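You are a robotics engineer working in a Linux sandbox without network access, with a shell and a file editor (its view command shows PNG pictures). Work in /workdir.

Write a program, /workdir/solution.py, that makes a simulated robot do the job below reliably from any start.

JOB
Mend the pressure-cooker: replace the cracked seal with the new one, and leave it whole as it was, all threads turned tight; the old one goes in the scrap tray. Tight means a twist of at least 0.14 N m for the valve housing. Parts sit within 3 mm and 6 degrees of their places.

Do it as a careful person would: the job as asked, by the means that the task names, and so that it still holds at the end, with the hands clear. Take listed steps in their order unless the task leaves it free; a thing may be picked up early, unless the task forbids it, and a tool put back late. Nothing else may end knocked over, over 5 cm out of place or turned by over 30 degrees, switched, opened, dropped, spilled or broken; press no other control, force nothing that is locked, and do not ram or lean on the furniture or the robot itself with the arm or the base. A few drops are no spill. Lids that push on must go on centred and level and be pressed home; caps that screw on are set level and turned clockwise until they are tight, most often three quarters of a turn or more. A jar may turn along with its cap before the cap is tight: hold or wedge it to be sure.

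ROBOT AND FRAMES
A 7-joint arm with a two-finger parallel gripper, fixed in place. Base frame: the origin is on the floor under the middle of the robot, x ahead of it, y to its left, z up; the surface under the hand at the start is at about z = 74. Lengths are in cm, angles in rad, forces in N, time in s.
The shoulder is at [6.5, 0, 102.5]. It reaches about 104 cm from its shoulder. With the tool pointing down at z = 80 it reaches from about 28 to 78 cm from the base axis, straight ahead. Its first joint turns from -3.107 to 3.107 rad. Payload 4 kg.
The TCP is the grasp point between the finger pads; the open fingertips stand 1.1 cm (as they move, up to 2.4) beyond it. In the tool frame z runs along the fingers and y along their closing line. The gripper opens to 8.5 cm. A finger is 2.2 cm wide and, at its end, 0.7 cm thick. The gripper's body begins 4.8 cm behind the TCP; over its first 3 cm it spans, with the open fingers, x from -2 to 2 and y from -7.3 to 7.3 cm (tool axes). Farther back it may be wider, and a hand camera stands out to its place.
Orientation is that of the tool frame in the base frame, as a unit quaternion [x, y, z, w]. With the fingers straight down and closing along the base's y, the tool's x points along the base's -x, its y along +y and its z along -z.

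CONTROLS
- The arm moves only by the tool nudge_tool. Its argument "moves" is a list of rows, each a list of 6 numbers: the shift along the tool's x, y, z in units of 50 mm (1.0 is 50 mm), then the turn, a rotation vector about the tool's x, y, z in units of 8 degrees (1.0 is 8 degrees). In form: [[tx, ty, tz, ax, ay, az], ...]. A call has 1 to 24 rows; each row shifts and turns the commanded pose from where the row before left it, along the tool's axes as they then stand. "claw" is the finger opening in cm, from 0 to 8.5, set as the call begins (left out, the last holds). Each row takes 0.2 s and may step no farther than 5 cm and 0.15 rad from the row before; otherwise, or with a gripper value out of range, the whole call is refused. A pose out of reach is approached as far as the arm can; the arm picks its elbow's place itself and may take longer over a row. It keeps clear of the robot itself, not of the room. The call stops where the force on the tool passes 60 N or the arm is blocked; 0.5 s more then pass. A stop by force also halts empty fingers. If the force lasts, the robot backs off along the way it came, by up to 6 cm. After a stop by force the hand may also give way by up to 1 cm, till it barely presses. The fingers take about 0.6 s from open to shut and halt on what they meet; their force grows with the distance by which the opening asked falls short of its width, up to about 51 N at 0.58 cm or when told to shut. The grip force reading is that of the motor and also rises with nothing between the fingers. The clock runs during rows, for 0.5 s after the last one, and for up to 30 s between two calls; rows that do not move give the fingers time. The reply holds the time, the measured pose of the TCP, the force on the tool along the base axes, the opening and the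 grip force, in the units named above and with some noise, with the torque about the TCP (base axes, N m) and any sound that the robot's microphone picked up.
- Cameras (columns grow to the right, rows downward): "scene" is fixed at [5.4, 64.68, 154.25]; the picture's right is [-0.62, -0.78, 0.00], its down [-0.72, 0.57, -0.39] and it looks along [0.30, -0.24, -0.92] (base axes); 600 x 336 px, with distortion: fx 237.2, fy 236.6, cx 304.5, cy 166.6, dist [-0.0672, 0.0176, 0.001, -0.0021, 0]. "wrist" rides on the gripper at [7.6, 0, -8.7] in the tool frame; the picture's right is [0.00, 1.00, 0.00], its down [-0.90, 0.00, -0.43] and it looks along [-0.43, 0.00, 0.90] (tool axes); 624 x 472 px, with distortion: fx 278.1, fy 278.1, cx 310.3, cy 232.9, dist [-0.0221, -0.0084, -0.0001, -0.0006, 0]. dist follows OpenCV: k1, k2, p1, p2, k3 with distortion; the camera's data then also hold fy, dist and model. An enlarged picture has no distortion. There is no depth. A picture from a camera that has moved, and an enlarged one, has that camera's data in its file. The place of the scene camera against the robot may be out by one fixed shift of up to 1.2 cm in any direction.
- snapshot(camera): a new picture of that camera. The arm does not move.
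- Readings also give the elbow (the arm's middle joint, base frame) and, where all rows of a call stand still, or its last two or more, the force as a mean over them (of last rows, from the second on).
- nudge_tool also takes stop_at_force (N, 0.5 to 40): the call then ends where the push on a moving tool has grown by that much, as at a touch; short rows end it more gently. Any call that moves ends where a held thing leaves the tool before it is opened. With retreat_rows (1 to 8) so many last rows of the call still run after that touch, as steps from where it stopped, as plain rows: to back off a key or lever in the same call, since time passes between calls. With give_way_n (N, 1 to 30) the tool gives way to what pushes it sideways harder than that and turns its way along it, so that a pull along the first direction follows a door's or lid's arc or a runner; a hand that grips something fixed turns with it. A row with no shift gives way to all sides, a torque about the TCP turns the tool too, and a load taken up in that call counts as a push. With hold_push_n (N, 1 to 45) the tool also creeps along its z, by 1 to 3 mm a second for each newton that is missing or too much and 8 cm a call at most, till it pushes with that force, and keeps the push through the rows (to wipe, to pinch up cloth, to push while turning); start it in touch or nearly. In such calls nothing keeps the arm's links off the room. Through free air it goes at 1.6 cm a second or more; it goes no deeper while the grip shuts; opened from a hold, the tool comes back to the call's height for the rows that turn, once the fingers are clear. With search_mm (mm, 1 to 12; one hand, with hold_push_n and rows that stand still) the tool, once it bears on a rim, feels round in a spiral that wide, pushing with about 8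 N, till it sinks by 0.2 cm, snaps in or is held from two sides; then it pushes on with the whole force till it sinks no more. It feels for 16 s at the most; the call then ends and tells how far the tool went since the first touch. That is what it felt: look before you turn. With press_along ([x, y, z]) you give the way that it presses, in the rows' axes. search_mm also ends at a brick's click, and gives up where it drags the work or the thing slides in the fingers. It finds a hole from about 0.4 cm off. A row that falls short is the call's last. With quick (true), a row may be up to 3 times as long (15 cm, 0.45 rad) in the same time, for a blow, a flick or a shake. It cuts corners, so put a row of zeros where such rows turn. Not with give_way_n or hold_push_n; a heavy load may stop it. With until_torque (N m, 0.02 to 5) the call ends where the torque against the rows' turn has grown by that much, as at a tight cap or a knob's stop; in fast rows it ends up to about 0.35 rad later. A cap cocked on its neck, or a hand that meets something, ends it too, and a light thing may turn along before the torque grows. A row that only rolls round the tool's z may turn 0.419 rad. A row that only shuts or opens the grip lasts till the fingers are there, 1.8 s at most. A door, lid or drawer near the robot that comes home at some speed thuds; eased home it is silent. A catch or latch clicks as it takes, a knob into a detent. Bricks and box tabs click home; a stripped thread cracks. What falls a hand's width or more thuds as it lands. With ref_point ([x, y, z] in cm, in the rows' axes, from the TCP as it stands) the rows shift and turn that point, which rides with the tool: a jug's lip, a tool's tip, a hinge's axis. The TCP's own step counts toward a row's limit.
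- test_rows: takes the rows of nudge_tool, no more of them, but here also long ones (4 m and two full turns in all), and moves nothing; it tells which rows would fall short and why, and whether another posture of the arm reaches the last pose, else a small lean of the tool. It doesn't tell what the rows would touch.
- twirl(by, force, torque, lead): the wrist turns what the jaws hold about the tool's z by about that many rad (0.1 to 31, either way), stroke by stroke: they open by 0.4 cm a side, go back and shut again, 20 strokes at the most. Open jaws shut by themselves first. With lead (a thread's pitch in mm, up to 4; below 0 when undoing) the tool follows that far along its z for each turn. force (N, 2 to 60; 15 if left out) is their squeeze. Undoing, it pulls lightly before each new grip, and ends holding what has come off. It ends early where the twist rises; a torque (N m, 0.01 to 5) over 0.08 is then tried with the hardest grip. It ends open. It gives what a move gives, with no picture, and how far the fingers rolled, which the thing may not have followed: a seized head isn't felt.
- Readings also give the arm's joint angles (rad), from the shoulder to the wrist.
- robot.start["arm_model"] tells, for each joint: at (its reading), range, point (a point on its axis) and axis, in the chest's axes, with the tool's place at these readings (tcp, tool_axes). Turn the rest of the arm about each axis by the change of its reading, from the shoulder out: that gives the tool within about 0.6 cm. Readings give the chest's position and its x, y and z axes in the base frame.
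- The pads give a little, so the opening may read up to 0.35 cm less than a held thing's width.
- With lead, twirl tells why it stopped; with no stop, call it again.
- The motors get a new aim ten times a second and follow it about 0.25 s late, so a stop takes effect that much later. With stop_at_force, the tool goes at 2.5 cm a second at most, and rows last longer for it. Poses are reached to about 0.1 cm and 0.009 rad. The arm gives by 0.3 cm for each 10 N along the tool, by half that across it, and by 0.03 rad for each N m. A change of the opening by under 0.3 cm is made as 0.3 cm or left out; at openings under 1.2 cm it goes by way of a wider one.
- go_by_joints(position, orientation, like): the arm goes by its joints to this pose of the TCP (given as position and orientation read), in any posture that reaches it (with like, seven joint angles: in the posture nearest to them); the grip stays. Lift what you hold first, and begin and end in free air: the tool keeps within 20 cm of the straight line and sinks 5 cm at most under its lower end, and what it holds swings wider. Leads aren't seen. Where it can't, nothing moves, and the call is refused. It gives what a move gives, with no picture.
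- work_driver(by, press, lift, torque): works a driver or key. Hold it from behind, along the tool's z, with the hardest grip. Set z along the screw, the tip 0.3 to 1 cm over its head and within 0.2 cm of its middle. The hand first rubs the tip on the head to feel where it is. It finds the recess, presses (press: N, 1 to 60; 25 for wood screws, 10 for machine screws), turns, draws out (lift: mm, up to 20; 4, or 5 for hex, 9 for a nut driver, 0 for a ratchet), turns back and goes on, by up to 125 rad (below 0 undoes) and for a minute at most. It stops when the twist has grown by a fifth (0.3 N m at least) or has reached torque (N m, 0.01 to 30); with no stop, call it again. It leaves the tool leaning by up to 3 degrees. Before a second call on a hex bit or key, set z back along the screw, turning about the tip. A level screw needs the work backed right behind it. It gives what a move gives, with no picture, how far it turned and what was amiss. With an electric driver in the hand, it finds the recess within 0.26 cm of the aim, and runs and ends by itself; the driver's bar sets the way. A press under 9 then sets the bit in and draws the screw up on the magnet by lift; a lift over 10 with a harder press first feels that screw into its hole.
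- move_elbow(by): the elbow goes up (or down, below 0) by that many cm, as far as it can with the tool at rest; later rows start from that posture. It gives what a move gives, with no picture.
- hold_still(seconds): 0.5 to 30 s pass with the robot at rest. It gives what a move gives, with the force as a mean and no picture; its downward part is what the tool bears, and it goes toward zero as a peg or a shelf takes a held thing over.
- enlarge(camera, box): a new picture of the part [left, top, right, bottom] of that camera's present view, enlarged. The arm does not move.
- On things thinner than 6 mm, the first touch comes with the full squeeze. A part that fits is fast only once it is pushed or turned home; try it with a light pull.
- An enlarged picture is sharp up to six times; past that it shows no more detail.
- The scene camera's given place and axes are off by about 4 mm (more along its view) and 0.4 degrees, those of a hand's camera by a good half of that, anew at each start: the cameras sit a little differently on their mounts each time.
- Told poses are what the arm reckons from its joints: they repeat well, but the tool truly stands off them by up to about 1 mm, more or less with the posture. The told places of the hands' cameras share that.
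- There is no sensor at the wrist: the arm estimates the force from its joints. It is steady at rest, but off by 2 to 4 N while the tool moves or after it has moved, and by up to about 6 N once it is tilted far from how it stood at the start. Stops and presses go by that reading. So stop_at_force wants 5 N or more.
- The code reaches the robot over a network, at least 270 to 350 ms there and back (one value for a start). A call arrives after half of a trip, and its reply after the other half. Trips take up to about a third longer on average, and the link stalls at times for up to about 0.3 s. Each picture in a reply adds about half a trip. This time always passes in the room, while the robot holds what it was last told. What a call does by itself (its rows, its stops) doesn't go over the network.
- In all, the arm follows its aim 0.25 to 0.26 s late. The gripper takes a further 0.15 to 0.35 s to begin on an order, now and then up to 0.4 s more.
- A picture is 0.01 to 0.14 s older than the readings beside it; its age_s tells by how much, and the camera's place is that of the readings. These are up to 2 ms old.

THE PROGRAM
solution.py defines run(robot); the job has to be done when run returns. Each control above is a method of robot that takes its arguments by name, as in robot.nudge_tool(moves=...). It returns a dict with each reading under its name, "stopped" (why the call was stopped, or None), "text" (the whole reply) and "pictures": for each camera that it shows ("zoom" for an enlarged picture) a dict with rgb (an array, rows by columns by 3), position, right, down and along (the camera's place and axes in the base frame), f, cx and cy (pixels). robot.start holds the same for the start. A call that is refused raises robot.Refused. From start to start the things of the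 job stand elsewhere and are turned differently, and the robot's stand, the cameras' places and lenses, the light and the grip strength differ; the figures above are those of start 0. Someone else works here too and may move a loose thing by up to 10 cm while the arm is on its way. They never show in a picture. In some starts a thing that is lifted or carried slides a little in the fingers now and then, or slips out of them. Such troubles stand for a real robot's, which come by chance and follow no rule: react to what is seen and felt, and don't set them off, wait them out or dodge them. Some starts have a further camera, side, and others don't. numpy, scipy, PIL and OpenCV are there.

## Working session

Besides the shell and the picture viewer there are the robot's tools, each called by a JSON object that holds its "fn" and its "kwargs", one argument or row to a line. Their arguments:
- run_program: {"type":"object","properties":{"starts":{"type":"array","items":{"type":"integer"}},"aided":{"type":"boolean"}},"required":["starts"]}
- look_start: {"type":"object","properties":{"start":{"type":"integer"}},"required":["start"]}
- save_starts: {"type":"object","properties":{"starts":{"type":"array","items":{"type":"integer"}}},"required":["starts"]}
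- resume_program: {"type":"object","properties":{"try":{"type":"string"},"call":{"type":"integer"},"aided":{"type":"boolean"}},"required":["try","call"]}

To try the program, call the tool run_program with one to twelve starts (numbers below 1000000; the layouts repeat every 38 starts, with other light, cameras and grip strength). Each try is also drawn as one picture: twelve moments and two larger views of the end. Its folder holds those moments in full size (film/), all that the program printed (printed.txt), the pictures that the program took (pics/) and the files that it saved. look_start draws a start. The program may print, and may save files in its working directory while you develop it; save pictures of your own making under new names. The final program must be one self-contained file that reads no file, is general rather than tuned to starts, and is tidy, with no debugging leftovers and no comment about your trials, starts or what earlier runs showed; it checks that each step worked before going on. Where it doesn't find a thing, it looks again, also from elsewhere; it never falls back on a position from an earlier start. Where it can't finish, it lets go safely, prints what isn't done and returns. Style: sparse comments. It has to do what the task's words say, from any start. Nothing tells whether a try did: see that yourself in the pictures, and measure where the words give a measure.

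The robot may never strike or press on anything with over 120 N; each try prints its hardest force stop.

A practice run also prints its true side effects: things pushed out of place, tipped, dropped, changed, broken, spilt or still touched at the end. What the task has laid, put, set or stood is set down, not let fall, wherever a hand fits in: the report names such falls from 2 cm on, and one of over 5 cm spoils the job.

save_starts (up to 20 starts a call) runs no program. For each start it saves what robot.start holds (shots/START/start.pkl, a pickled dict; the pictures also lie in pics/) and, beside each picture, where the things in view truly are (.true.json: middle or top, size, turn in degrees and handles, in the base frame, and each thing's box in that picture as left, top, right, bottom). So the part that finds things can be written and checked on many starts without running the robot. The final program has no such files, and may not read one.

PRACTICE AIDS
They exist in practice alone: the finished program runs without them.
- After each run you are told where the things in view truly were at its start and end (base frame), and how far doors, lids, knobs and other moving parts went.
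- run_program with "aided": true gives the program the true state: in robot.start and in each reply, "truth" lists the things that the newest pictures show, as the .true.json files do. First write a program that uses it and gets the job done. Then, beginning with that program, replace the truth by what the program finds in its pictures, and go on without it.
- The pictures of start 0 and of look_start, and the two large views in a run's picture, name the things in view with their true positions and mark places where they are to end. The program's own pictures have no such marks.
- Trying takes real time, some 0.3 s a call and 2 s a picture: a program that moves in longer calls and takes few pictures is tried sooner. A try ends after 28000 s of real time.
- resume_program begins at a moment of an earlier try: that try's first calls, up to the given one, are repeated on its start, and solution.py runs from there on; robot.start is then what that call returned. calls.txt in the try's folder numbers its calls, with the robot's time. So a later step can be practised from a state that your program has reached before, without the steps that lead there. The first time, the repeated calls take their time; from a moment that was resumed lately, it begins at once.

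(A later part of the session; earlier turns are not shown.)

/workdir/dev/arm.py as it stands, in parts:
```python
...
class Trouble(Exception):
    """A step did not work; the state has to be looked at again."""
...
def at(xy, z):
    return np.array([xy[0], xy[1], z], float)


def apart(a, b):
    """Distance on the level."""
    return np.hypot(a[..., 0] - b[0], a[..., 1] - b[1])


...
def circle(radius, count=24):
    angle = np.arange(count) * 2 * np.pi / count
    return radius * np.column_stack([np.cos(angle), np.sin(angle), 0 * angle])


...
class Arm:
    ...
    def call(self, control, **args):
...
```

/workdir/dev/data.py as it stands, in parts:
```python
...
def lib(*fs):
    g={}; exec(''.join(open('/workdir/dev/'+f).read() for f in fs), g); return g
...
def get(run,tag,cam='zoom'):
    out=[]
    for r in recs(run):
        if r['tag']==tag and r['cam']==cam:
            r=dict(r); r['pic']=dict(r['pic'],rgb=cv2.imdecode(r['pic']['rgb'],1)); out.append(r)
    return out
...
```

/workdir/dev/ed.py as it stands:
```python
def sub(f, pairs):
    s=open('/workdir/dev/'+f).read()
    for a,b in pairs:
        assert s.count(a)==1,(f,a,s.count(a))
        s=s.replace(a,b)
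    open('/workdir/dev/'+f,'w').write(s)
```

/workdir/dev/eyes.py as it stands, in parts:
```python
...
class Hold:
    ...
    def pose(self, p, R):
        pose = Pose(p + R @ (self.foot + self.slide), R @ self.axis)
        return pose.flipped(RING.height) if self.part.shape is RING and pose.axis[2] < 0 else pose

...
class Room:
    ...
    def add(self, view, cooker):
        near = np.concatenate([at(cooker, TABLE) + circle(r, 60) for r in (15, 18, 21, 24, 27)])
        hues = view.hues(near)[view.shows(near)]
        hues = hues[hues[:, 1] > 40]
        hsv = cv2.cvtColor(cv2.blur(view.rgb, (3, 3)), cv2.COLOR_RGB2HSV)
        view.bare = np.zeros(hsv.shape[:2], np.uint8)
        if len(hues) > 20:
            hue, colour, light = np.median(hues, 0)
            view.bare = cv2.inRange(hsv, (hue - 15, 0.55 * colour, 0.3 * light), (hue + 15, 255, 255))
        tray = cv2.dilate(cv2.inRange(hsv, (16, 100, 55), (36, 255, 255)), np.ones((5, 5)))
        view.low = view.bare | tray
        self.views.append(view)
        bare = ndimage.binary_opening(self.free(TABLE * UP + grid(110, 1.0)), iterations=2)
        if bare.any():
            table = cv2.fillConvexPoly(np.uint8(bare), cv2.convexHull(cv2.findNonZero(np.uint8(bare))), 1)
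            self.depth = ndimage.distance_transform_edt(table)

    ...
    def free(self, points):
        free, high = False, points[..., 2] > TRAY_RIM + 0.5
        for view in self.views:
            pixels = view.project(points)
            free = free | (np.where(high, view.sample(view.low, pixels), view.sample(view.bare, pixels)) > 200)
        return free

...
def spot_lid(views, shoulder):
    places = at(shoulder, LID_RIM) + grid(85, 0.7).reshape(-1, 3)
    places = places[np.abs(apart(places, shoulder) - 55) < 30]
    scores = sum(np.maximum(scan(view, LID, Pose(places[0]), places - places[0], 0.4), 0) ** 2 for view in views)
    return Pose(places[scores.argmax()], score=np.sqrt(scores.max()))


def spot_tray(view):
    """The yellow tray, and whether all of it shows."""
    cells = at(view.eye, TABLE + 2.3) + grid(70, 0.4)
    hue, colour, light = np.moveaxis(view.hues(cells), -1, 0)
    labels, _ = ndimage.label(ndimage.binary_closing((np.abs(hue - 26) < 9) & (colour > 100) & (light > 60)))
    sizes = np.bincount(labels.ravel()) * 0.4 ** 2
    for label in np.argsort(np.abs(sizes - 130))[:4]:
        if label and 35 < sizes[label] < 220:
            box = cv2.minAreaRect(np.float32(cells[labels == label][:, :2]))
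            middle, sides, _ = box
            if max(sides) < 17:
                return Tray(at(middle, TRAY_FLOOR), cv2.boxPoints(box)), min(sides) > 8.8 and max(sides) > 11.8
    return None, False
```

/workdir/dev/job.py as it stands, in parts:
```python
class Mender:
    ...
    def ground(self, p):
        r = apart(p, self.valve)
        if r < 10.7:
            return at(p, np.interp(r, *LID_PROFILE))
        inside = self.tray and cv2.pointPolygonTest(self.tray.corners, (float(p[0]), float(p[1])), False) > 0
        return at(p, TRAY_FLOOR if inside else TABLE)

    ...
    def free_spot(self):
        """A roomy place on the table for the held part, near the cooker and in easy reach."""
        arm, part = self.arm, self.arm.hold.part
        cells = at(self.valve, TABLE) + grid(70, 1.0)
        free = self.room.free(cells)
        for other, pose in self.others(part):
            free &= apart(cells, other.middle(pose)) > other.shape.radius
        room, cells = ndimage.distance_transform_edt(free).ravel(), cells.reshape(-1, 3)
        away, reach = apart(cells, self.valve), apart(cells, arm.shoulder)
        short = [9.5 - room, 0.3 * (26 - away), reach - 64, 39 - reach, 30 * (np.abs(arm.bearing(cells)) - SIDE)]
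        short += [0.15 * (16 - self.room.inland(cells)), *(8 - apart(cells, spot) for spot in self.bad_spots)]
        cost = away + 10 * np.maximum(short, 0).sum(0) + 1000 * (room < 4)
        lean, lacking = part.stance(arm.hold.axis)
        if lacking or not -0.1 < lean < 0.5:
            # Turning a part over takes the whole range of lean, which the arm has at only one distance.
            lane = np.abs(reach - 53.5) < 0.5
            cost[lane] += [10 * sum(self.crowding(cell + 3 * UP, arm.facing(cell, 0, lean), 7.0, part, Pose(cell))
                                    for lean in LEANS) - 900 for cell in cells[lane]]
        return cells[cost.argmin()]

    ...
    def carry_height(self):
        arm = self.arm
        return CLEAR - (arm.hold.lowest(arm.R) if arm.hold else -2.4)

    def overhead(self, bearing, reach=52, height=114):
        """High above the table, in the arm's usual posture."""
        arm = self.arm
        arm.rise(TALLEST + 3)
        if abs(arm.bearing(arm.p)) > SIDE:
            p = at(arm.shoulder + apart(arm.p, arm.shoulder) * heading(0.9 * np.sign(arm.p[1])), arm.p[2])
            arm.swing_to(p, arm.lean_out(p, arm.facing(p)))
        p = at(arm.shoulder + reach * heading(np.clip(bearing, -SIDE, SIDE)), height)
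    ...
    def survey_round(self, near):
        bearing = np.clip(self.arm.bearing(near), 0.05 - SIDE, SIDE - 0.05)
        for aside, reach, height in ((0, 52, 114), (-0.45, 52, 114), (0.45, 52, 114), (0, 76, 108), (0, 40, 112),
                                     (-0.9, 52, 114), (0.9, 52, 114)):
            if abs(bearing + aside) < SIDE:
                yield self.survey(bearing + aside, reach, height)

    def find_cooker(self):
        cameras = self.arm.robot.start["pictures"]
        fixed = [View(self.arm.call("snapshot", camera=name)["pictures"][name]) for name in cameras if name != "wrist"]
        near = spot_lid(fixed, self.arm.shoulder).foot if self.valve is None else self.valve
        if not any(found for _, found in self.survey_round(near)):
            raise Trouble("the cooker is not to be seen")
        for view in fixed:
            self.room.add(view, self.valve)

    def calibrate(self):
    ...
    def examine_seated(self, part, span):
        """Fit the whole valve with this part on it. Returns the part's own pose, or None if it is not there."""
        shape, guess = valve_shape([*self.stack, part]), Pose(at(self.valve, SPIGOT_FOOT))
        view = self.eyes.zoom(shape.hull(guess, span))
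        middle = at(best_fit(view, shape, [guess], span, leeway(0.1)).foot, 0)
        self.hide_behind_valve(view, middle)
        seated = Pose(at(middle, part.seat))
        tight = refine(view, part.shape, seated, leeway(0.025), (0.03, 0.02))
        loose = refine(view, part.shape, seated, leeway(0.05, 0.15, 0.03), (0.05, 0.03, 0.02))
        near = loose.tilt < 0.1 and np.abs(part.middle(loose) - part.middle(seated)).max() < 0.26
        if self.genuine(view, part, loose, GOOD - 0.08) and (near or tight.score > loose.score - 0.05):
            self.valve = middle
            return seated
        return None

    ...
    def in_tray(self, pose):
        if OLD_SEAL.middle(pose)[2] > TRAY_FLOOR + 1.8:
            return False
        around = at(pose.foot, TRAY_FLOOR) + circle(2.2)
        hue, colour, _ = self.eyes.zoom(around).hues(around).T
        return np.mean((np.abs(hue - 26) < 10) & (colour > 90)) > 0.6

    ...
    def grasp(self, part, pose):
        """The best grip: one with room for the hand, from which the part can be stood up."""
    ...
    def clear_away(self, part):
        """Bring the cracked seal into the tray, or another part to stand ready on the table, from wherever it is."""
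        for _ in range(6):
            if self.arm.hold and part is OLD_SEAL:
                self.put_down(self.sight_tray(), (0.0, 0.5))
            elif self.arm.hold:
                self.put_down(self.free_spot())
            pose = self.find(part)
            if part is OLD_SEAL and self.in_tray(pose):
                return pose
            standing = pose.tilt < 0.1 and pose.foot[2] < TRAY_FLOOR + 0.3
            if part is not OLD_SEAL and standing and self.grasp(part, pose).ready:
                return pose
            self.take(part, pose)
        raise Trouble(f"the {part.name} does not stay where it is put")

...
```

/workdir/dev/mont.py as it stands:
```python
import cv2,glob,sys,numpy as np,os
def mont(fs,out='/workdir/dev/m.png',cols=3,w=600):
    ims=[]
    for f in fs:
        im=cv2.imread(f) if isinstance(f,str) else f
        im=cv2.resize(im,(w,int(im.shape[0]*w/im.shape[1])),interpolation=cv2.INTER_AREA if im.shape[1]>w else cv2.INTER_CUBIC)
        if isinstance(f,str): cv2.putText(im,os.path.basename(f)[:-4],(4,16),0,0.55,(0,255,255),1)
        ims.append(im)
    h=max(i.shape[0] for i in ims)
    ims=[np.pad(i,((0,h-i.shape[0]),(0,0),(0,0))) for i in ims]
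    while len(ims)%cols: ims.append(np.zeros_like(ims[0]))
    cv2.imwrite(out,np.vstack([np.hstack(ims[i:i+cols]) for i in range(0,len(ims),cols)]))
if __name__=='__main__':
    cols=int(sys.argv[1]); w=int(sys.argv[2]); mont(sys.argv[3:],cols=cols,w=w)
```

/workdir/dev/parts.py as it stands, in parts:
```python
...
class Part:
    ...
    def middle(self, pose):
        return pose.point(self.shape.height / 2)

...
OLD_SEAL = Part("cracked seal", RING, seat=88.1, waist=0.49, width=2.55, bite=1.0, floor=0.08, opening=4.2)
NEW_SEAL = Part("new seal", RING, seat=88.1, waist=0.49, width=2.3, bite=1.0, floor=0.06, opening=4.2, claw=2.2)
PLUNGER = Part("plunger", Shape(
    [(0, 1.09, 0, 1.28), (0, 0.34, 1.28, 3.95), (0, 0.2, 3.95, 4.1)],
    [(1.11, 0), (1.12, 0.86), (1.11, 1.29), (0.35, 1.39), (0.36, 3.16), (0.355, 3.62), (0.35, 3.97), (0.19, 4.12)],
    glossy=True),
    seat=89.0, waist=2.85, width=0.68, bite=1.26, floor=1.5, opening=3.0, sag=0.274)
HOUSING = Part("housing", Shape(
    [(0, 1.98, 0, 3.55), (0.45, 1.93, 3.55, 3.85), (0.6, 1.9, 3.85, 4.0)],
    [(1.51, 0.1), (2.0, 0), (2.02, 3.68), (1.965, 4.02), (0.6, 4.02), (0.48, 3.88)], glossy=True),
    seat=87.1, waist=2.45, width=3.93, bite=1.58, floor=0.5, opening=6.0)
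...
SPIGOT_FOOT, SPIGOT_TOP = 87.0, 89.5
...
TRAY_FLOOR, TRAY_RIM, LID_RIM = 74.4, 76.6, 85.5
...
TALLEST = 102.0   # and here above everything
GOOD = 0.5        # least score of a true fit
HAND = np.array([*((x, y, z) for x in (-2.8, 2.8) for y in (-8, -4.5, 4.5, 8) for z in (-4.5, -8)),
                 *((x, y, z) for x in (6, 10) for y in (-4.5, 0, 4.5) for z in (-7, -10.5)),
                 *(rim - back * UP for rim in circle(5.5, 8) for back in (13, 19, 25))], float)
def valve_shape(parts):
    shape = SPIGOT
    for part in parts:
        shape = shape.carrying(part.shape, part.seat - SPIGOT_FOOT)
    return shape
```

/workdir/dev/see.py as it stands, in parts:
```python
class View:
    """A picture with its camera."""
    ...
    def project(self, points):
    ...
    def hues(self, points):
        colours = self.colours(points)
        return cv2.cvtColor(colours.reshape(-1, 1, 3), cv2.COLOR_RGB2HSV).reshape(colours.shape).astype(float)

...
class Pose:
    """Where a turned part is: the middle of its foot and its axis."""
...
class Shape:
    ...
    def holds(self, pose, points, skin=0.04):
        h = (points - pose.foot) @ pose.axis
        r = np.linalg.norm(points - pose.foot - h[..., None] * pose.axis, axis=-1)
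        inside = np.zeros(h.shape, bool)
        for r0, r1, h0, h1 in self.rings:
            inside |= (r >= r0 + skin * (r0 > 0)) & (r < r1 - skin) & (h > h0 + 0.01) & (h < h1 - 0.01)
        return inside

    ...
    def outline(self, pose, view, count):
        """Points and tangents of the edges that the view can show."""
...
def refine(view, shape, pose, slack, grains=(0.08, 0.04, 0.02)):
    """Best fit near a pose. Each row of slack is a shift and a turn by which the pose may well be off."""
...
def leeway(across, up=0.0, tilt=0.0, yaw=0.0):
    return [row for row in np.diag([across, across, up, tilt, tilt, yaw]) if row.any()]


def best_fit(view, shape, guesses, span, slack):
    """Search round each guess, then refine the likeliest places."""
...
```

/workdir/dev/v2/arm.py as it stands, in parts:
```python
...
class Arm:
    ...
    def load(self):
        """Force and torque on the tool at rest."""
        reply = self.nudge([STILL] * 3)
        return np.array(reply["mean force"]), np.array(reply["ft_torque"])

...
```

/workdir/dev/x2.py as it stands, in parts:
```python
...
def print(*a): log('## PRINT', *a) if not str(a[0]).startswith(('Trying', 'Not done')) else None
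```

View /workdir/dev/m.png

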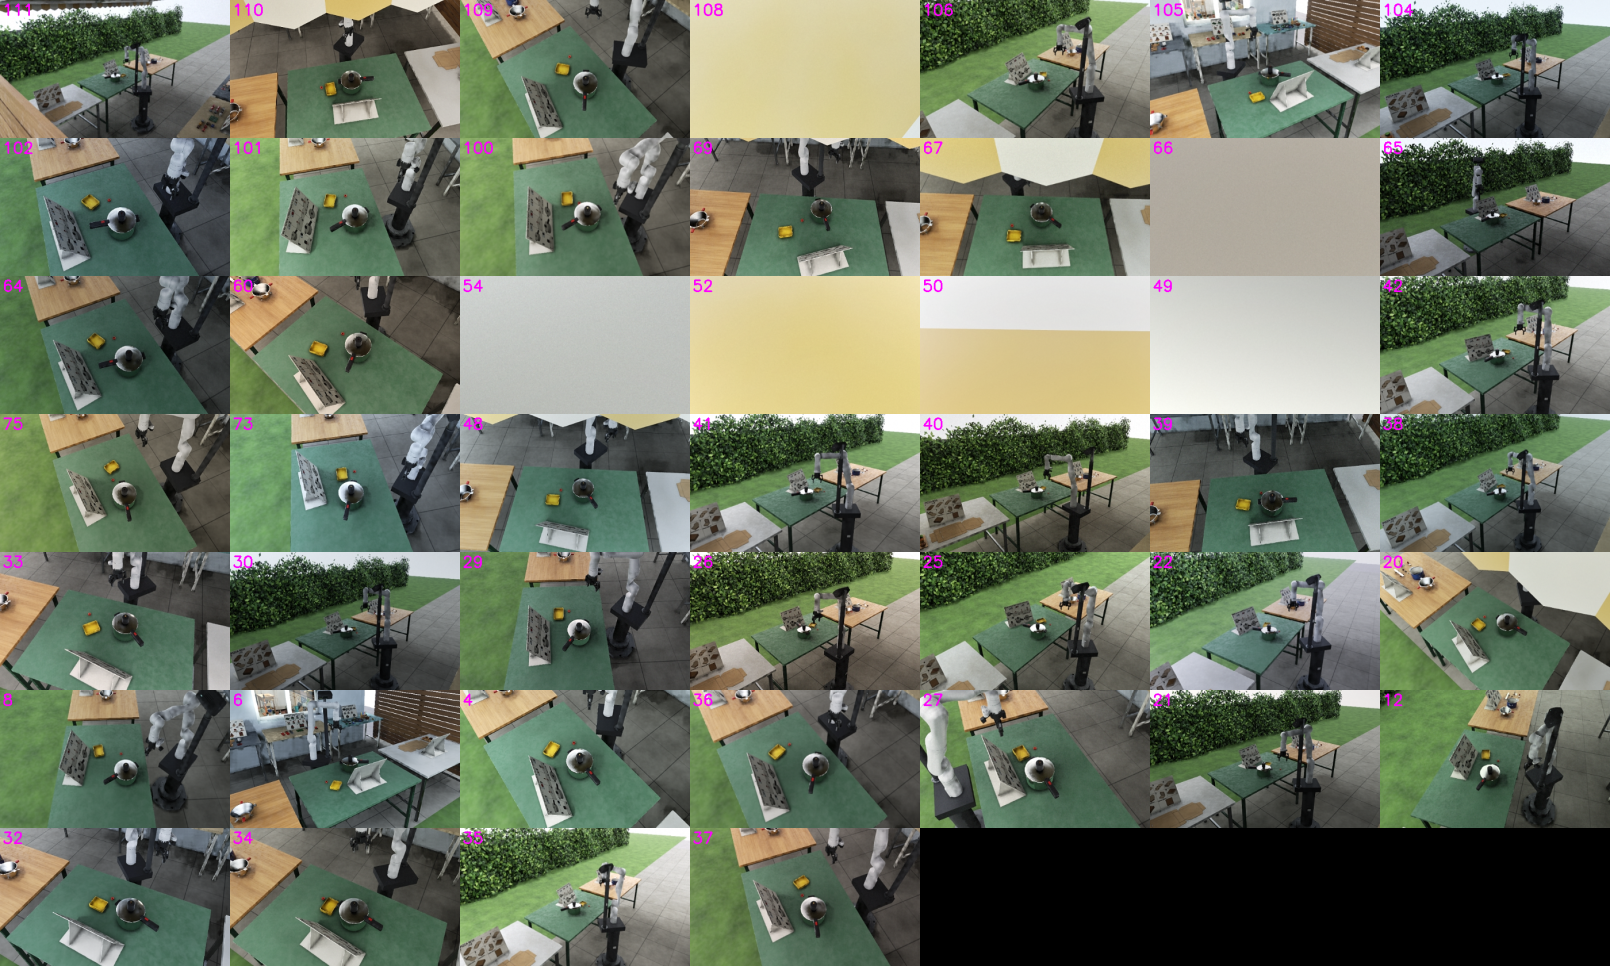

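```bash
cd /workdir/dev; for s in 102 103; do echo $s; ls ../runs/036_start$s/pics | grep png | sed 's/_zoom.png/z/;s/_wrist.png/w/' | tr '\n' ' '; echo; awk '{ if ($4=="enlarge"||$4=="snapshot") printf "%s:%s ", $1,int($2) }' ../runs/036_start$s/calls.txt; echo; done
```

```text
102
000_scene.png 000_side.png 000w 001_scene.png 002_side.png 006w 011z 018z 025z 030w 031z 034z 039z 043z 045z 050z 052z 057z 060z 066z 074z 077z 111z 115z 126z 130z 132z 137z 141z 146z 153z 155z 157z 162z 164z 168z 171z 176z 183z 187z 189z 194z 196z 199w 204z 207z 212z 213z 219z 221z 223z 225z 226z 231z 233z 235z 237z 241z 253z 258z 261z 263z 270z 272z 275z 277z 278z 283z 284z 286z 294z 300z 305z 307z 310z 312z 313z 317z 318z 320z 324z 366z 373z 375z 383z 386z 390z 394z 400z 403z 407z 410z 417z 420z 424z 427z 434z 438z 442z 445z 450z 453z 458z 461z 468z 471z 475z 479z 481z 486z 489z 494z 500z 506z 508z 510z 512z 513z 517z 518z 520z 523z 564z 569z 571z 573z 575z 576z 582z 583z 585z 593z 609z 612z 613z 
1:0 2:0 5:11 9:19 15:30 20:38 24:44 25:45 27:50 31:56 34:61 36:64 40:70 42:72 45:83 48:87 53:93 59:102 62:107 88:169 91:173 100:191 104:197 106:199 110:215 113:219 118:225 124:233 126:236 128:239 132:245 134:247 137:260 140:264 145:270 151:279 155:285 157:287 161:294 163:296 166:301 170:312 173:316 178:322 179:322 184:335 186:340 188:342 190:343 191:344 196:352 197:353 199:355 201:356 205:360 216:376 221:388 223:392 225:394 232:409 234:412 236:415 238:416 239:417 244:425 245:426 247:427 254:435 260:442 265:454 267:458 269:460 271:462 272:462 276:469 277:470 279:471 283:479 322:574 328:580 330:584 338:594 341:598 345:605 348:609 354:620 357:623 361:632 364:636 370:646 373:649 377:658 380:662 387:673 390:677 394:687 397:691 402:700 405:704 409:713 412:717 419:728 422:731 426:741 430:747 432:749 436:764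 439:768 444:775 450:783 455:795 457:799 459:802 461:803 462:804 466:811 467:812 469:813 472:820 511:912 516:923 518:927 520:930 522:932 523:932 528:940 529:941 531:943 539:955 555:976 558:981 559:982 
103
000_scene.png 000w 001_scene.png 005w 010z 017z 024z 029w 030z 031z 032z 035z 040z 044z 046z 051z 054z 058z 061z 067z 075z 076z 079z 082z 114z 117z 125z 129z 131z 137z 140z 145z 152z 154z 156z 161z 163z 167z 170z 175z 182z 186z 188z 193z 195z 197w 201z 204z 209z 210z 216z 218z 220z 222z 223z 229z 230z 232z 234z 238z 249z 254z 258z 260z 262z 263z 268z 269z 271z 276z 282z 287z 290z 292z 294z 295z 300z 301z 303z 308z 346z 353z 354z 357z 359z 368z 372z 376z 379z 386z 389z 394z 397z 403z 406z 410z 413z 421z 424z 428z 431z 438z 441z 445z 448z 457z 460z 465z 469z 471z 475z 478z 484z 490z 495z 497z 499z 501z 502z 507z 508z 510z 515z 557z 562z 564z 566z 568z 569z 574z 575z 577z 582z 594z 597z 598z 
1:0 4:10 8:18 14:30 19:39 23:45 24:46 25:48 26:48 28:54 32:61 35:66 37:69 41:76 43:78 46:90 49:94 54:100 60:109 61:110 64:115 66:120 91:185 94:189 100:204 104:211 106:213 110:231 113:236 118:242 124:251 126:255 128:257 132:264 134:266 137:278 140:283 145:289 151:299 155:306 157:309 161:316 163:318 165:322 168:332 171:336 176:343 177:344 182:357 184:361 186:363 188:365 189:366 194:375 195:375 197:377 199:379 203:384 213:399 218:412 221:417 223:420 225:421 226:422 231:431 232:432 234:434 238:439 244:446 249:459 251:463 253:466 255:468 256:468 261:477 262:478 264:480 268:488 304:579 310:586 311:587 314:591 316:595 325:607 328:611 332:618 335:622 342:633 345:637 349:646 352:650 358:660 361:664 365:674 368:678 375:689 378:693 382:703 385:707 391:717 394:721 398:731 401:734 410:748 413:752 417:763 421:771 423:773 427:791 430:795 435:802 441:811 446:824 448:828 450:831 452:833 453:834 457:841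 458:842 460:844 465:853 505:948 510:960 512:964 514:967 516:969 517:970 522:978 523:978 525:981 529:989 541:1007 544:1012 545:1013 
```

```bash
cd /workdir/dev; cat arm.py
```

```text
"""Replaces the seal in a pressure-cooker's valve. Lengths are in cm."""
from collections import namedtuple

import cv2
import numpy as np
from scipy import ndimage
from scipy.spatial.transform import Rotation

UP = np.array([0.0, 0.0, 1.0])
TABLE = 74.0
UPPER_ARM, FOREARM, WRIST = 42.1, 31.4, 30.95
STRETCH = 72.3           # comfortable shoulder-to-wrist distance
FOLDED = 23.6            # least such distance
SIDE = 1.15              # bearing beyond which a raised arm comes near the camera mast
LEANS = (-0.55, 1.05)    # how far the hand can lean close above the table
STILL = [0.0] * 6


class Trouble(Exception):
    """A step did not work; the state has to be looked at again."""


def unit(v):
    return np.asarray(v, float) / np.linalg.norm(v)


def wrap(angle):
    return (angle + np.pi) % (2 * np.pi) - np.pi


def at(xy, z):
    return np.array([xy[0], xy[1], z], float)


def apart(a, b):
    """Distance on the level."""
    return np.hypot(a[..., 0] - b[0], a[..., 1] - b[1])


def grid(span, step):
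    x, y = np.meshgrid(*[np.arange(-span, span + step / 2, step)] * 2, indexing="ij")
    return np.stack([x, y, 0 * x], -1)


def circle(radius, count=24):
    angle = np.arange(count) * 2 * np.pi / count
    return radius * np.column_stack([np.cos(angle), np.sin(angle), 0 * angle])


def heading(angle):
    return np.array([np.cos(angle), np.sin(angle), 0.0])


def direction(v):
    return np.arctan2(v[..., 1], v[..., 0])


def turn_by(rotvec):
    return Rotation.from_rotvec(rotvec).as_matrix()


def turned(R0, R1):
    return np.arccos(np.clip((np.trace(R0.T @ R1) - 1) / 2, -1, 1))


def swing(a, b):
    """Rotation vector of the shortest turn from direction a to direction b."""
    axis = np.cross(a, b)
    sine = np.linalg.norm(axis)
    return axis * np.arctan2(sine, a @ b) / max(sine, 1e-9)


def tip_reach(gap):
    """How far the fingertips stand beyond the TCP at this opening."""
    return np.sqrt(5.715 ** 2 - (gap / 2 - 0.52) ** 2) - 3.3


class Arm:
    def __init__(self, robot):
        self.robot = robot
        self.state = robot.start
        self.shoulder = np.array(robot.start["chest position"]) + [6.0, 0.0, 0.0]
        self.heard = ""
        self.hold = None

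    def call(self, control, **args):
        try:
            reply = getattr(self.robot, control)(**args)
        except self.robot.Refused as refusal:
            raise Trouble(f"{control} was refused: {refusal}") from None
        if "position" in reply:
            self.state = reply
        self.heard += "".join(line for line in reply["text"].splitlines() if line.startswith("heard"))
        if self.hold and "left the tool" in (reply.get("stopped") or ""):
            raise Trouble(f"the {self.hold.part.name} has slipped out")
        return reply

    @property
    def p(self):
        return np.array(self.state["position"], float)

    @property
    def R(self):
        return Rotation.from_quat(self.state["orientation"]).as_matrix()

    @property
    def gap(self):
        return self.state["finger_gap"]

    @property
    def twisted(self):
        """Whether the elbow or the wrist has gone over, which cuts down the hand's roll."""
        joints = self.state["joint angles"]
        return abs(joints[2]) > 1.4 or abs(joints[4]) > 1.6

    def bearing(self, p):
        return direction(p - self.shoulder)

    def stretch(self, p, R):
        return np.linalg.norm(p - WRIST * R[:, 2] - self.shoulder)

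    def reaches(self, p, R, limit=STRETCH):
        """Whether the wrist is near enough and, with the elbow up, not bent too far."""
        wrist = p - WRIST * R[:, 2] - self.shoulder
        span = np.linalg.norm(wrist)
        if span > limit or np.hypot(*wrist[:2]) < FOLDED:
            return False
        dip = np.arccos(np.clip((FOREARM ** 2 + span ** 2 - UPPER_ARM ** 2) / (2 * FOREARM * span), -1, 1))
        slope = np.arcsin(wrist[2] / span) - dip
        return (np.cos(slope) * heading(direction(wrist)) + np.sin(slope) * UP) @ R[:, 2] > np.cos(1.93)

    def lean_out(self, p, R, limit=STRETCH):
        """R, leaned away from the robot as far as reaching p demands."""
        axis = heading(self.bearing(p) - np.pi / 2)
        for lean in np.arange(0, 1.1, 0.004):
            leaned = turn_by(axis * lean) @ R
            if self.reaches(p, leaned, limit):
                return leaned
        return R

    def facing(self, p, roll=0.0, lean=0.0):
        """Fingers down, leaned toward the camera's side, which at roll 0 is away from the robot."""
        yaw = self.bearing(p) + roll
        return np.column_stack([heading(yaw), heading(yaw - np.pi / 2), -UP]) @ turn_by([0, lean, 0])

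    def split(self, p, R):
        """An orientation as its tilt from straight down and its roll."""
        tilt = swing(-UP, R[:, 2])
        return tilt, wrap(direction(turn_by(-tilt) @ R[:, 0]) - self.bearing(p))

    def roll_now(self):
        return self.split(self.p, self.R)[1]

    def rows(self, poses, step):
        rows, p0, R0 = [], self.p, self.R
        for p1, R1 in poses:
            turn = Rotation.from_matrix(R0.T @ R1).as_rotvec()
            n = int(max(np.linalg.norm(p1 - p0) / step, np.linalg.norm(turn) / 0.145)) + 1
            for i in range(n):
                shift = (R0 @ turn_by(turn * i / n)).T @ (p1 - p0) / n
                rows.append([float(v) for v in (*shift / 5, *turn / n / np.radians(8))])
            p0, R0 = p1, R1
        return rows

    def nudge(self, rows, **options):
        for i in range(0, len(rows), 24):
            reply = self.call("nudge_tool", moves=rows[i:i + 24], **options)
            if reply["stopped"] or "out of reach" in reply["text"]:
                break
        return reply

    def line(self, p, R=None, step=2.0, **options):
        return self.nudge(self.rows([(p, self.R if R is None else R)], step), **options)

    def settle(self, p, R, within=0.06, tries=4):
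        """The joints move in small steps, so the last fraction of a millimetre takes a few goes."""
        for _ in range(tries):
            miss = p - self.p
            tilt = np.linalg.norm(swing(self.R[:, 2], R[:, 2]))
            if np.hypot(*miss[:2]) < within and abs(miss[2]) < 2 * within and tilt < 0.008:
                return
            gain = 1.0 if np.linalg.norm(miss) > 0.2 else 0.6
            self.line(self.p + gain * miss, R if tilt > 0.004 else self.R, step=1.0)

    def travel(self, p, R, **options):
        """Go through free air, leaning on the way where the reach demands it."""
        p0 = self.p
        (tilt0, roll0), (tilt1, roll1) = self.split(p0, self.R), self.split(p, R)
        limit = max(STRETCH, self.stretch(p0, self.R), self.stretch(p, R)) + 0.02
        sweep = abs(roll1 - roll0) + np.linalg.norm(tilt1 - tilt0)
        count = int(max(np.linalg.norm(p - p0) / 3.0, sweep / 0.125)) + 1
        poses = []
        for s in np.linspace(0, 1, count + 1)[1:]:
            point = p0 + s * (p - p0)
            between = turn_by(tilt0 + s * (tilt1 - tilt0)) @ self.facing(point, roll0 + s * (roll1 - roll0))
            poses.append((point, self.lean_out(point, between, limit)))
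        reply = self.nudge(self.rows(poses, 4.8), **options)
        if reply["stopped"] or np.linalg.norm(self.p - p) > 1.5:
            raise Trouble("the arm met something" if reply["stopped"] else "the arm fell short")

    def swing_to(self, p, R):
        """By the joints, ending with the elbow up."""
        self.call("go_by_joints", position=p.tolist(), orientation=Rotation.from_matrix(R).as_quat().tolist(),
                  like=[float(self.bearing(p)), 0.3, 0.0, 1.4, 0.0, 1.2, 0.0])
        if np.linalg.norm(self.p - p) > 1.5:
            raise Trouble("the arm did not arrive")

    def rise(self, z):
        """Straight up. After a hard press it takes more than one go."""
        p = at(self.p, z)
        for _ in range(3):
            if self.p[2] > z - 0.4:
                return
            self.line(p, self.lean_out(p, self.R, max(STRETCH + 0.7, self.stretch(self.p, self.R))))
        if self.p[2] < z - 1.0:
            raise Trouble("the hand does not come up")

    def grip(self, gap):
        self.nudge([STILL], claw=gap)

    def holding(self):
        """Whether something is between the fingers. The grip can slacken for a moment."""
        for _ in range(2):
            if self.gap > 0.3 and self.state["grasp_force"] < 2.5:
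                self.nudge([STILL] * 2)
        return self.gap > 0.3 and self.state["grasp_force"] >= 2.5

    def burden(self):
        return -self.nudge([STILL] * 3)["mean force"][2]

    def roll(self, angle, rate=0.24, lead=0.0, **options):
        """Turn about the tool's z (clockwise from above if positive). Undoing, the lead is taken up at the outset."""
        n = int(abs(angle) / rate) + 1
        rows = [[0.0] * 5 + [float(angle / n / np.radians(8))]] * n
        if lead:
            rows.insert(n // 2 if angle > 0 else 0, [0.0, 0.0, float(lead * angle / (2 * np.pi) / 5), 0.0, 0.0, 0.0])
        return self.nudge(rows, **options)
```

```bash
cd /workdir/dev; python3 - <<'E'
from mont import mont
P='/workdir/runs/036_start%d/pics/%03d_zoom.png'
mont([P%(102,n) for n in (74,324,366,373,375,383,523,564)]+[P%(103,n) for n in (75,308,346,353,354,357,515,557)],cols=4,w=400)
E
```

```text
(no output)
```

View /workdir/dev/m.png

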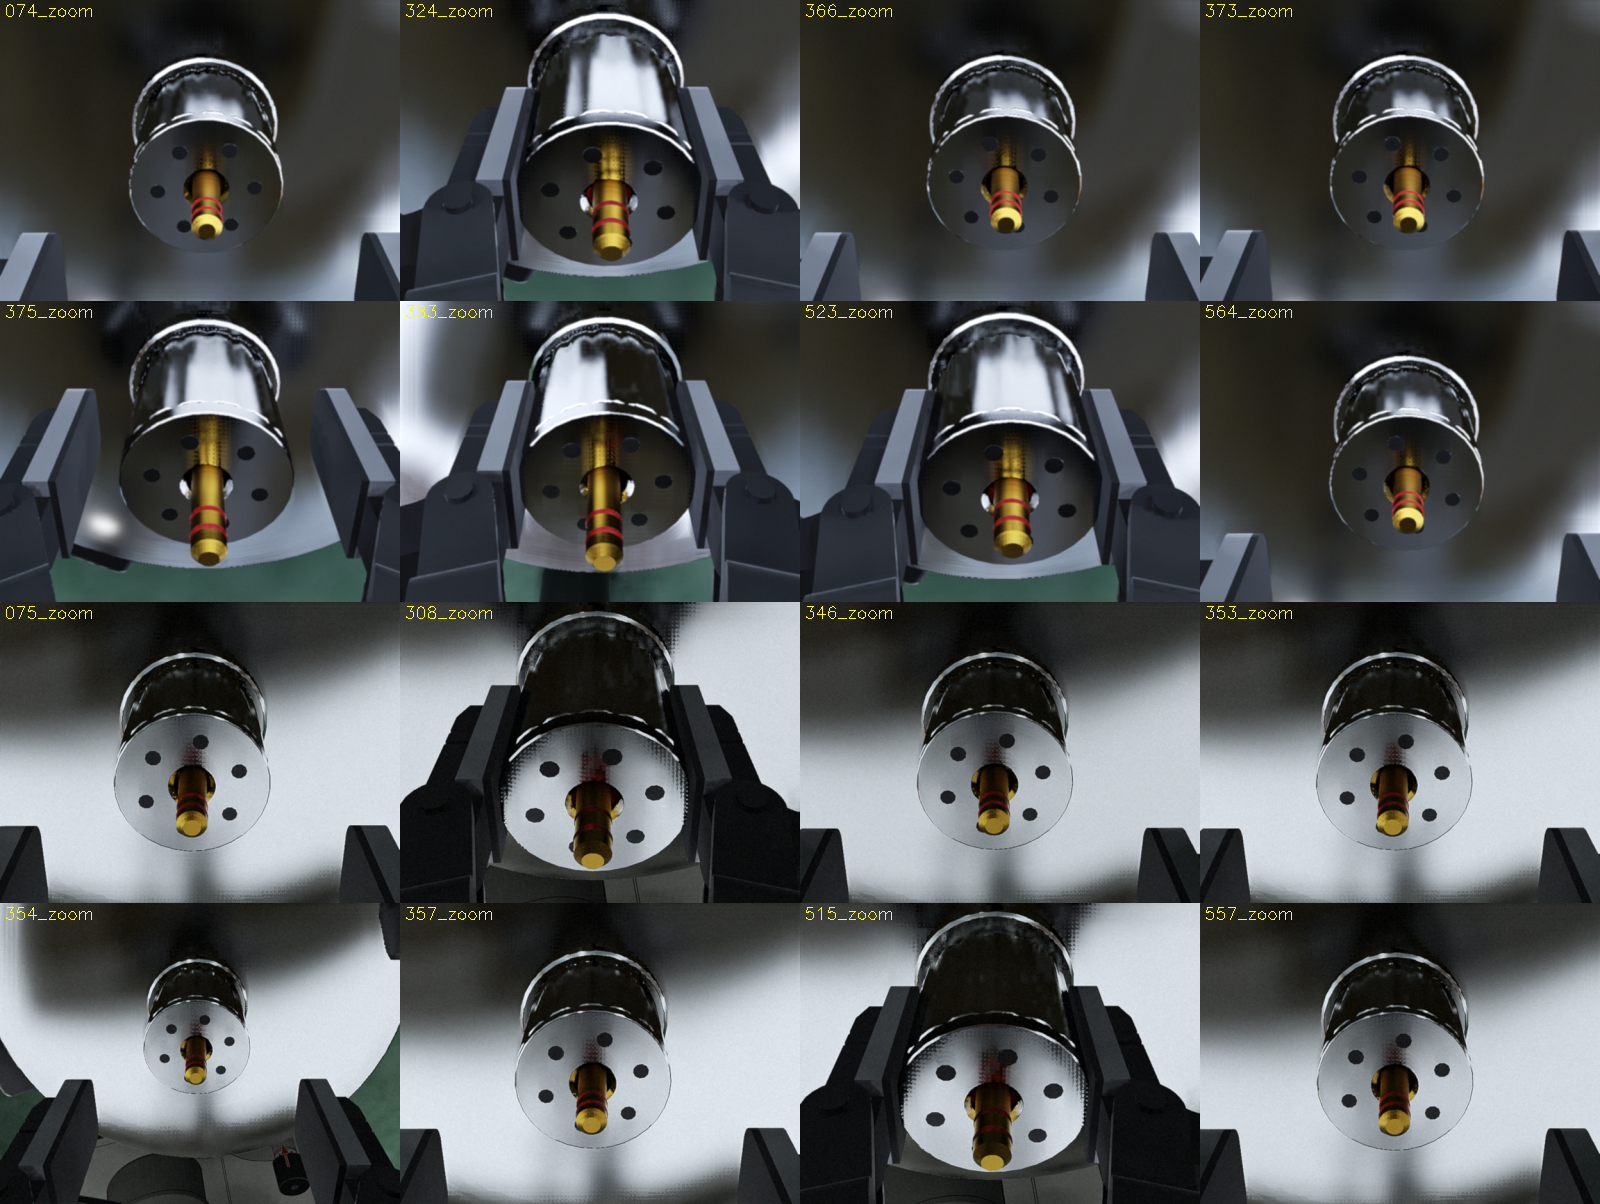

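```bash
cd /workdir/dev; cat > hs.py <<'E'
import glob, json, cv2, numpy as np, os, re, sys
from data import lib
from mont import mont
globals().update(lib('arm.py','see.py','parts.py','eyes.py','job.py'))
def V(f):
    j=json.load(open(f[:-4]+'.json')); j['rgb']=cv2.imread(f)[:,:,::-1]; return View(j)
ims=[]
for st,xy,ns in ((102,(63.2,16.9),(74,366,373,564)),(103,(65.5,-14.6),(75,346,353,357,557))):
  for n in ns:
    view=V('../runs/036_start%d/pics/%03d_zoom.png'%(st,n))
    part=HOUSING; stack=[NEW_SEAL,PLUNGER]
    shape,guess=valve_shape([*stack,part]),Pose(at(xy,SPIGOT_FOOT))
    whole=best_fit(view,shape,[guess],1.5,leeway(0.1)); middle=at(whole.foot,0)
    below=valve_shape(stack); view.blockers.append(lambda p: below.holds(Pose(at(middle,SPIGOT_FOOT)),p))
    seated=Pose(at(middle,part.seat))
    tight=refine(view,part.shape,seated,leeway(0.025),(0.03,0.02))
    loose=refine(view,part.shape,seated,leeway(0.05,0.15,0.03),(0.05,0.03,0.02))
    print(st,n,'whole %.2f'%whole.score,middle.round(2),'tight %.2f loose %.2f'%(tight.score,loose.score),'tilt %.2f'%loose.tilt,(part.middle(loose)-part.middle(seated)).round(2))
    im=view.rgb[:,:,::-1].copy()
    for u in view.project(part.shape.outline(loose,view,400)[0]): cv2.circle(im,tuple(int(x) for x in u*8),9,(0,255,255),-1,cv2.LINE_AA,3)
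    ims.append(im)
mont(ims,cols=5,w=320)
E
python3 hs.py; cat hl.sh sm.sh; cat log.py 2>/dev/null | head -80; cat dv.sh
```

```text
102 74 whole 0.75 [63.27 16.65  0.  ] tight 0.59 loose 0.63 tilt 0.05 [0.04 0.08 0.04]
102 366 whole 0.65 [63.21 16.64  0.  ] tight 0.62 loose 0.70 tilt 0.05 [0.13 0.13 0.18]
102 373 whole 0.67 [63.18 16.63  0.  ] tight 0.61 loose 0.67 tilt 0.05 [0.09 0.13 0.09]
102 564 whole 0.68 [63.15 16.53  0.  ] tight 0.65 loose 0.69 tilt 0.06 [ 0.15 -0.    0.14]
103 75 whole 0.54 [ 65.72 -14.47   0.  ] tight 0.46 loose 0.69 tilt 0.01 [ 0.08 -0.03  0.31]
103 346 whole 0.58 [ 65.59 -14.49   0.  ] tight 0.47 loose 0.61 tilt 0.04 [-0.    0.    0.22]
103 353 whole 0.57 [ 65.56 -14.51   0.  ] tight 0.46 loose 0.63 tilt 0.03 [ 0.05 -0.02  0.23]
103 357 whole 0.56 [ 65.55 -14.5    0.  ] tight 0.47 loose 0.63 tilt 0.03 [ 0.05 -0.02  0.22]
103 557 whole 0.59 [ 65.52 -14.46   0.  ] tight 0.50 loose 0.62 tilt 0.04 [ 0.25 -0.02  0.35]
#!/bin/bash
# hl.sh run t0 t1 [w] [maxlines]: high-level log
awk -v a=$2 -v b=$3 '{if (match($0,/^(#+| ) t=[0-9.]+/)) {s=substr($0,RSTART,RLENGTH); sub(/.*t=/,"",s); t=s+0}} t>=a && t<=b && !/^  t=/ && !/examine -> None/' /workdir/runs/$1/log.txt | sed 's/, /,/g; s/ cpu=.*//' | cut -c1-${4:-150} | head -${5:-50}
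#!/bin/bash
# sm.sh prefix : troubles and end time per run
for d in /workdir/runs/$1_start*; do echo "$(basename $d): $(grep -E '^## ' $d/log.txt | sed 's/^## //; s/TROUBLE in //' | cut -c1-110 | tr '\n' ';')"; done
#!/bin/bash
cd /workdir/dev; ./mk.sh arm.py see.py parts.py eyes.py job.py hook.py "$@"; python3 -m pyflakes ../solution.py 2>/dev/null | head; python3 -c "import ast;ast.parse(open('/workdir/solution.py').read())"
```

```bash
cd /workdir/dev; cat ed.py; python3 - <<'E'
from ed import sub
sub('job.py','''        cameras = self.arm.robot.start["pictures"]
        fixed = [View(self.arm.call("snapshot", camera=name)["pictures"][name]) for name in cameras if name != "wrist"]
        near = spot_lid(fixed, self.arm.shoulder).foot if self.valve is None else self.valve
        if not any(found for _, found in self.survey_round(near)):
            raise Trouble("the cooker is not to be seen")
        for view in fixed:
            self.room.add(view, self.valve)
''','''        arm = self.arm
        names = [name for name in arm.robot.start["pictures"] if name != "wrist"]
        fixed = {name: View(arm.call("snapshot", camera=name)["pictures"][name]) for name in names}
        near = spot_lid(fixed.values(), arm.shoulder).foot if self.valve is None else self.valve
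        if not any(found for _, found in self.survey_round(near)):
            raise Trouble("the cooker is not to be seen")
        # A fixed camera tells about free room only if it is close and has a clear view.
        if apart(spot_lid([fixed["scene"]], arm.shoulder).foot, self.valve) < 5:
            self.room.add(fixed["scene"], self.valve)
''')
sub('eyes.py','''        hues = hues[hues[:, 1] > 40]
''','''        hues = hues[(hues[:, 1] > 40) & (np.abs(hues[:, 0] - YELLOW) > 12)]
''')
sub('eyes.py','''ndimage.binary_closing((np.abs(hue - 26) < 9) &''','''ndimage.binary_closing((np.abs(hue - YELLOW) < 9) &''')
sub('eyes.py','''cv2.inRange(hsv, (16, 100, 55), (36, 255, 255))''','''cv2.inRange(hsv, (YELLOW - 10, 100, 55), (YELLOW + 10, 255, 255))''')
sub('job.py','''np.abs(hue - 26) < 10''','''np.abs(hue - YELLOW) < 10''')
sub('parts.py','''GOOD = 0.5        # least score of a true fit
''','''GOOD = 0.5        # least score of a true fit
YELLOW = 26       # the tray's hue
''')
sub('job.py','''        near = loose.tilt < 0.1 and np.abs(part.middle(loose) - part.middle(seated)).max() < 0.26
''','''        play = 1.7 if part is HOUSING else 1.0    # its mirror finish blurs the fit
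        near = loose.tilt < 0.1 * play and np.abs(part.middle(loose) - part.middle(seated)).max() < 0.26 * play
''')
sub('job.py','''            if part is not OLD_SEAL and standing and self.grasp(part, pose).ready:
''','''            in_the_way = not self.scrapped and self.ground(pose.foot)[2] == TRAY_FLOOR
            if part is not OLD_SEAL and standing and not in_the_way and self.grasp(part, pose).ready:
''')
sub('job.py','''        free = self.room.free(cells)
        for other''','''        free = self.room.free(cells)
        if self.tray:
            free &= apart(cells, self.tray.middle) > 5
        for other''')
E
./mk.sh arm.py see.py parts.py eyes.py job.py; python3 chk.py
cat > sc.py <<'E'
import glob, json, cv2, numpy as np, os, re
from data import lib
globals().update(lib('arm.py','see.py','parts.py','eyes.py','job.py'))
def V(f):
    j=json.load(open(f[:-4]+'.json')); j['rgb']=cv2.imread(f)[:,:,::-1]; return View(j)
errs=[]
for d in sorted(glob.glob('../shots/*')):
    f=glob.glob(d+'/pics/*scene.png')[0]
    T=json.load(open(f[:-4]+'.true.json'))
    T=T if isinstance(T,list) else T.get('things',T)
    h=[t for t in T if t['name']=='steam hood']
    if not h: print(d,'no hood'); continue
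    lid=spot_lid([V(f)],np.array([6.5,0,102.5]))
    errs.append(round(float(apart(lid.foot,h[0].get('centre') or h[0].get('middle'))),1))
print(errs)
E
python3 sc.py
```

```text
def sub(f, pairs):
    s=open('/workdir/dev/'+f).read()
    for a,b in pairs:
        assert s.count(a)==1,(f,a,s.count(a))
        s=s.replace(a,b)
    open('/workdir/dev/'+f,'w').write(s)
undefined set()
unused []
long []
[0.6, 0.3, 0.7, 0.8, 0.6, 0.6, 0.4, 1.2, 1.1, 0.5, 1.3, 1.4, 0.9, 0.7, 0.5, 1.2, 0.5, 0.9, 0.4, 0.4, 1.2, 0.6, 2.0, 0.3, 1.3, 0.7, 1.1, 1.2, 0.7, 0.2, 1.8, 0.8, 0.6, 0.9, 0.8, 0.5, 0.6, 0.5]Traceback (most recent call last):
  File "<stdin>", line 2, in <module>
TypeError: sub() takes 2 positional arguments but 3 were given
```

```bash
cd /workdir/dev; cat > fin.py <<'E'
# fin.py run starts... : per start, the last zoom (hood on) for checking the end state
import sys,glob,cv2
from mont import mont
ims=[]
for s in sys.argv[2:]:
    fs=sorted(glob.glob(f'/workdir/runs/{sys.argv[1]}_start{s}/pics/*_zoom.png'))
    for f in fs[-3:-2]+fs[-2:-1]:
        im=cv2.imread(f); cv2.putText(im,s+':'+f[-12:-9],(4,40),0,1.4,(255,0,255),3); ims.append(im)
mont(ims,cols=8,w=200)
E
python3 fin.py 036 100 101 102 103 104 105 106 107 109 110 111
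```

```text
(no output)
```

View /workdir/dev/m.png

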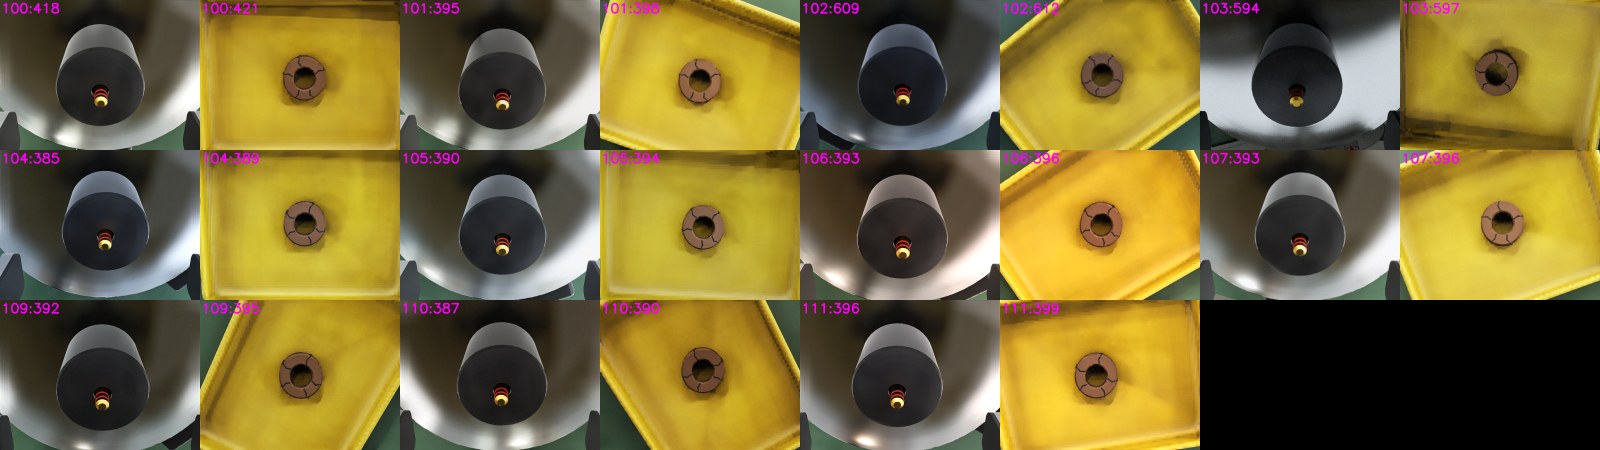

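```bash
cd /workdir/dev; python3 - <<'E'
from ed import sub
sub('job.py',[('''        cameras = self.arm.robot.start["pictures"]
        fixed = [View(self.arm.call("snapshot", camera=name)["pictures"][name]) for name in cameras if name != "wrist"]
        near = spot_lid(fixed, self.arm.shoulder).foot if self.valve is None else self.valve
        if not any(found for _, found in self.survey_round(near)):
            raise Trouble("the cooker is not to be seen")
        for view in fixed:
            self.room.add(view, self.valve)
''','''        arm = self.arm
        names = [name for name in arm.robot.start["pictures"] if name != "wrist"]
        fixed = {name: View(arm.call("snapshot", camera=name)["pictures"][name]) for name in names}
        near = spot_lid(fixed.values(), arm.shoulder).foot if self.valve is None else self.valve
        if not any(found for _, found in self.survey_round(near)):
            raise Trouble("the cooker is not to be seen")
        # A fixed camera tells about free room only if it is close and has a clear view.
        if apart(spot_lid([fixed["scene"]], arm.shoulder).foot, self.valve) < 5:
            self.room.add(fixed["scene"], self.valve)
'''),
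('''np.abs(hue - 26) < 10''','''np.abs(hue - YELLOW) < 10'''),
('''        near = loose.tilt < 0.1 and np.abs(part.middle(loose) - part.middle(seated)).max() < 0.26
''','''        play = 1.7 if part is HOUSING else 1.0    # its mirror finish blurs the fit
        near = loose.tilt < 0.1 * play and np.abs(part.middle(loose) - part.middle(seated)).max() < 0.26 * play
'''),
('''            if part is not OLD_SEAL and standing and self.grasp(part, pose).ready:
''','''            in_the_way = not self.scrapped and self.ground(pose.foot)[2] == TRAY_FLOOR
            if part is not OLD_SEAL and standing and not in_the_way and self.grasp(part, pose).ready:
'''),
('''        free = self.room.free(cells)
        for other''','''        free = self.room.free(cells)
        if self.tray:
            free &= apart(cells, self.tray.middle) > 5
        for other''')])
sub('eyes.py',[('''        hues = hues[hues[:, 1] > 40]
''','''        hues = hues[(hues[:, 1] > 40) & (np.abs(hues[:, 0] - YELLOW) > 12)]
'''),
('''ndimage.binary_closing((np.abs(hue - 26) < 9) &''','''ndimage.binary_closing((np.abs(hue - YELLOW) < 9) &'''),
('''cv2.inRange(hsv, (16, 100, 55), (36, 255, 255))''','''cv2.inRange(hsv, (YELLOW - 10, 100, 55), (YELLOW + 10, 255, 255))''')])
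sub('parts.py',[('''GOOD = 0.5        # least score of a true fit
''','''GOOD = 0.5        # least score of a true fit
YELLOW = 26       # the tray's hue
''')])
E
./mk.sh arm.py see.py parts.py eyes.py job.py; python3 chk.py; diff ../runs/036_start100/solution.py ../solution.py | grep -c '^[<>]'; python3 sd.py | tail -1
```

```text
undefined set()
unused []
long []
29
tray free by side view alone: [False False]
```

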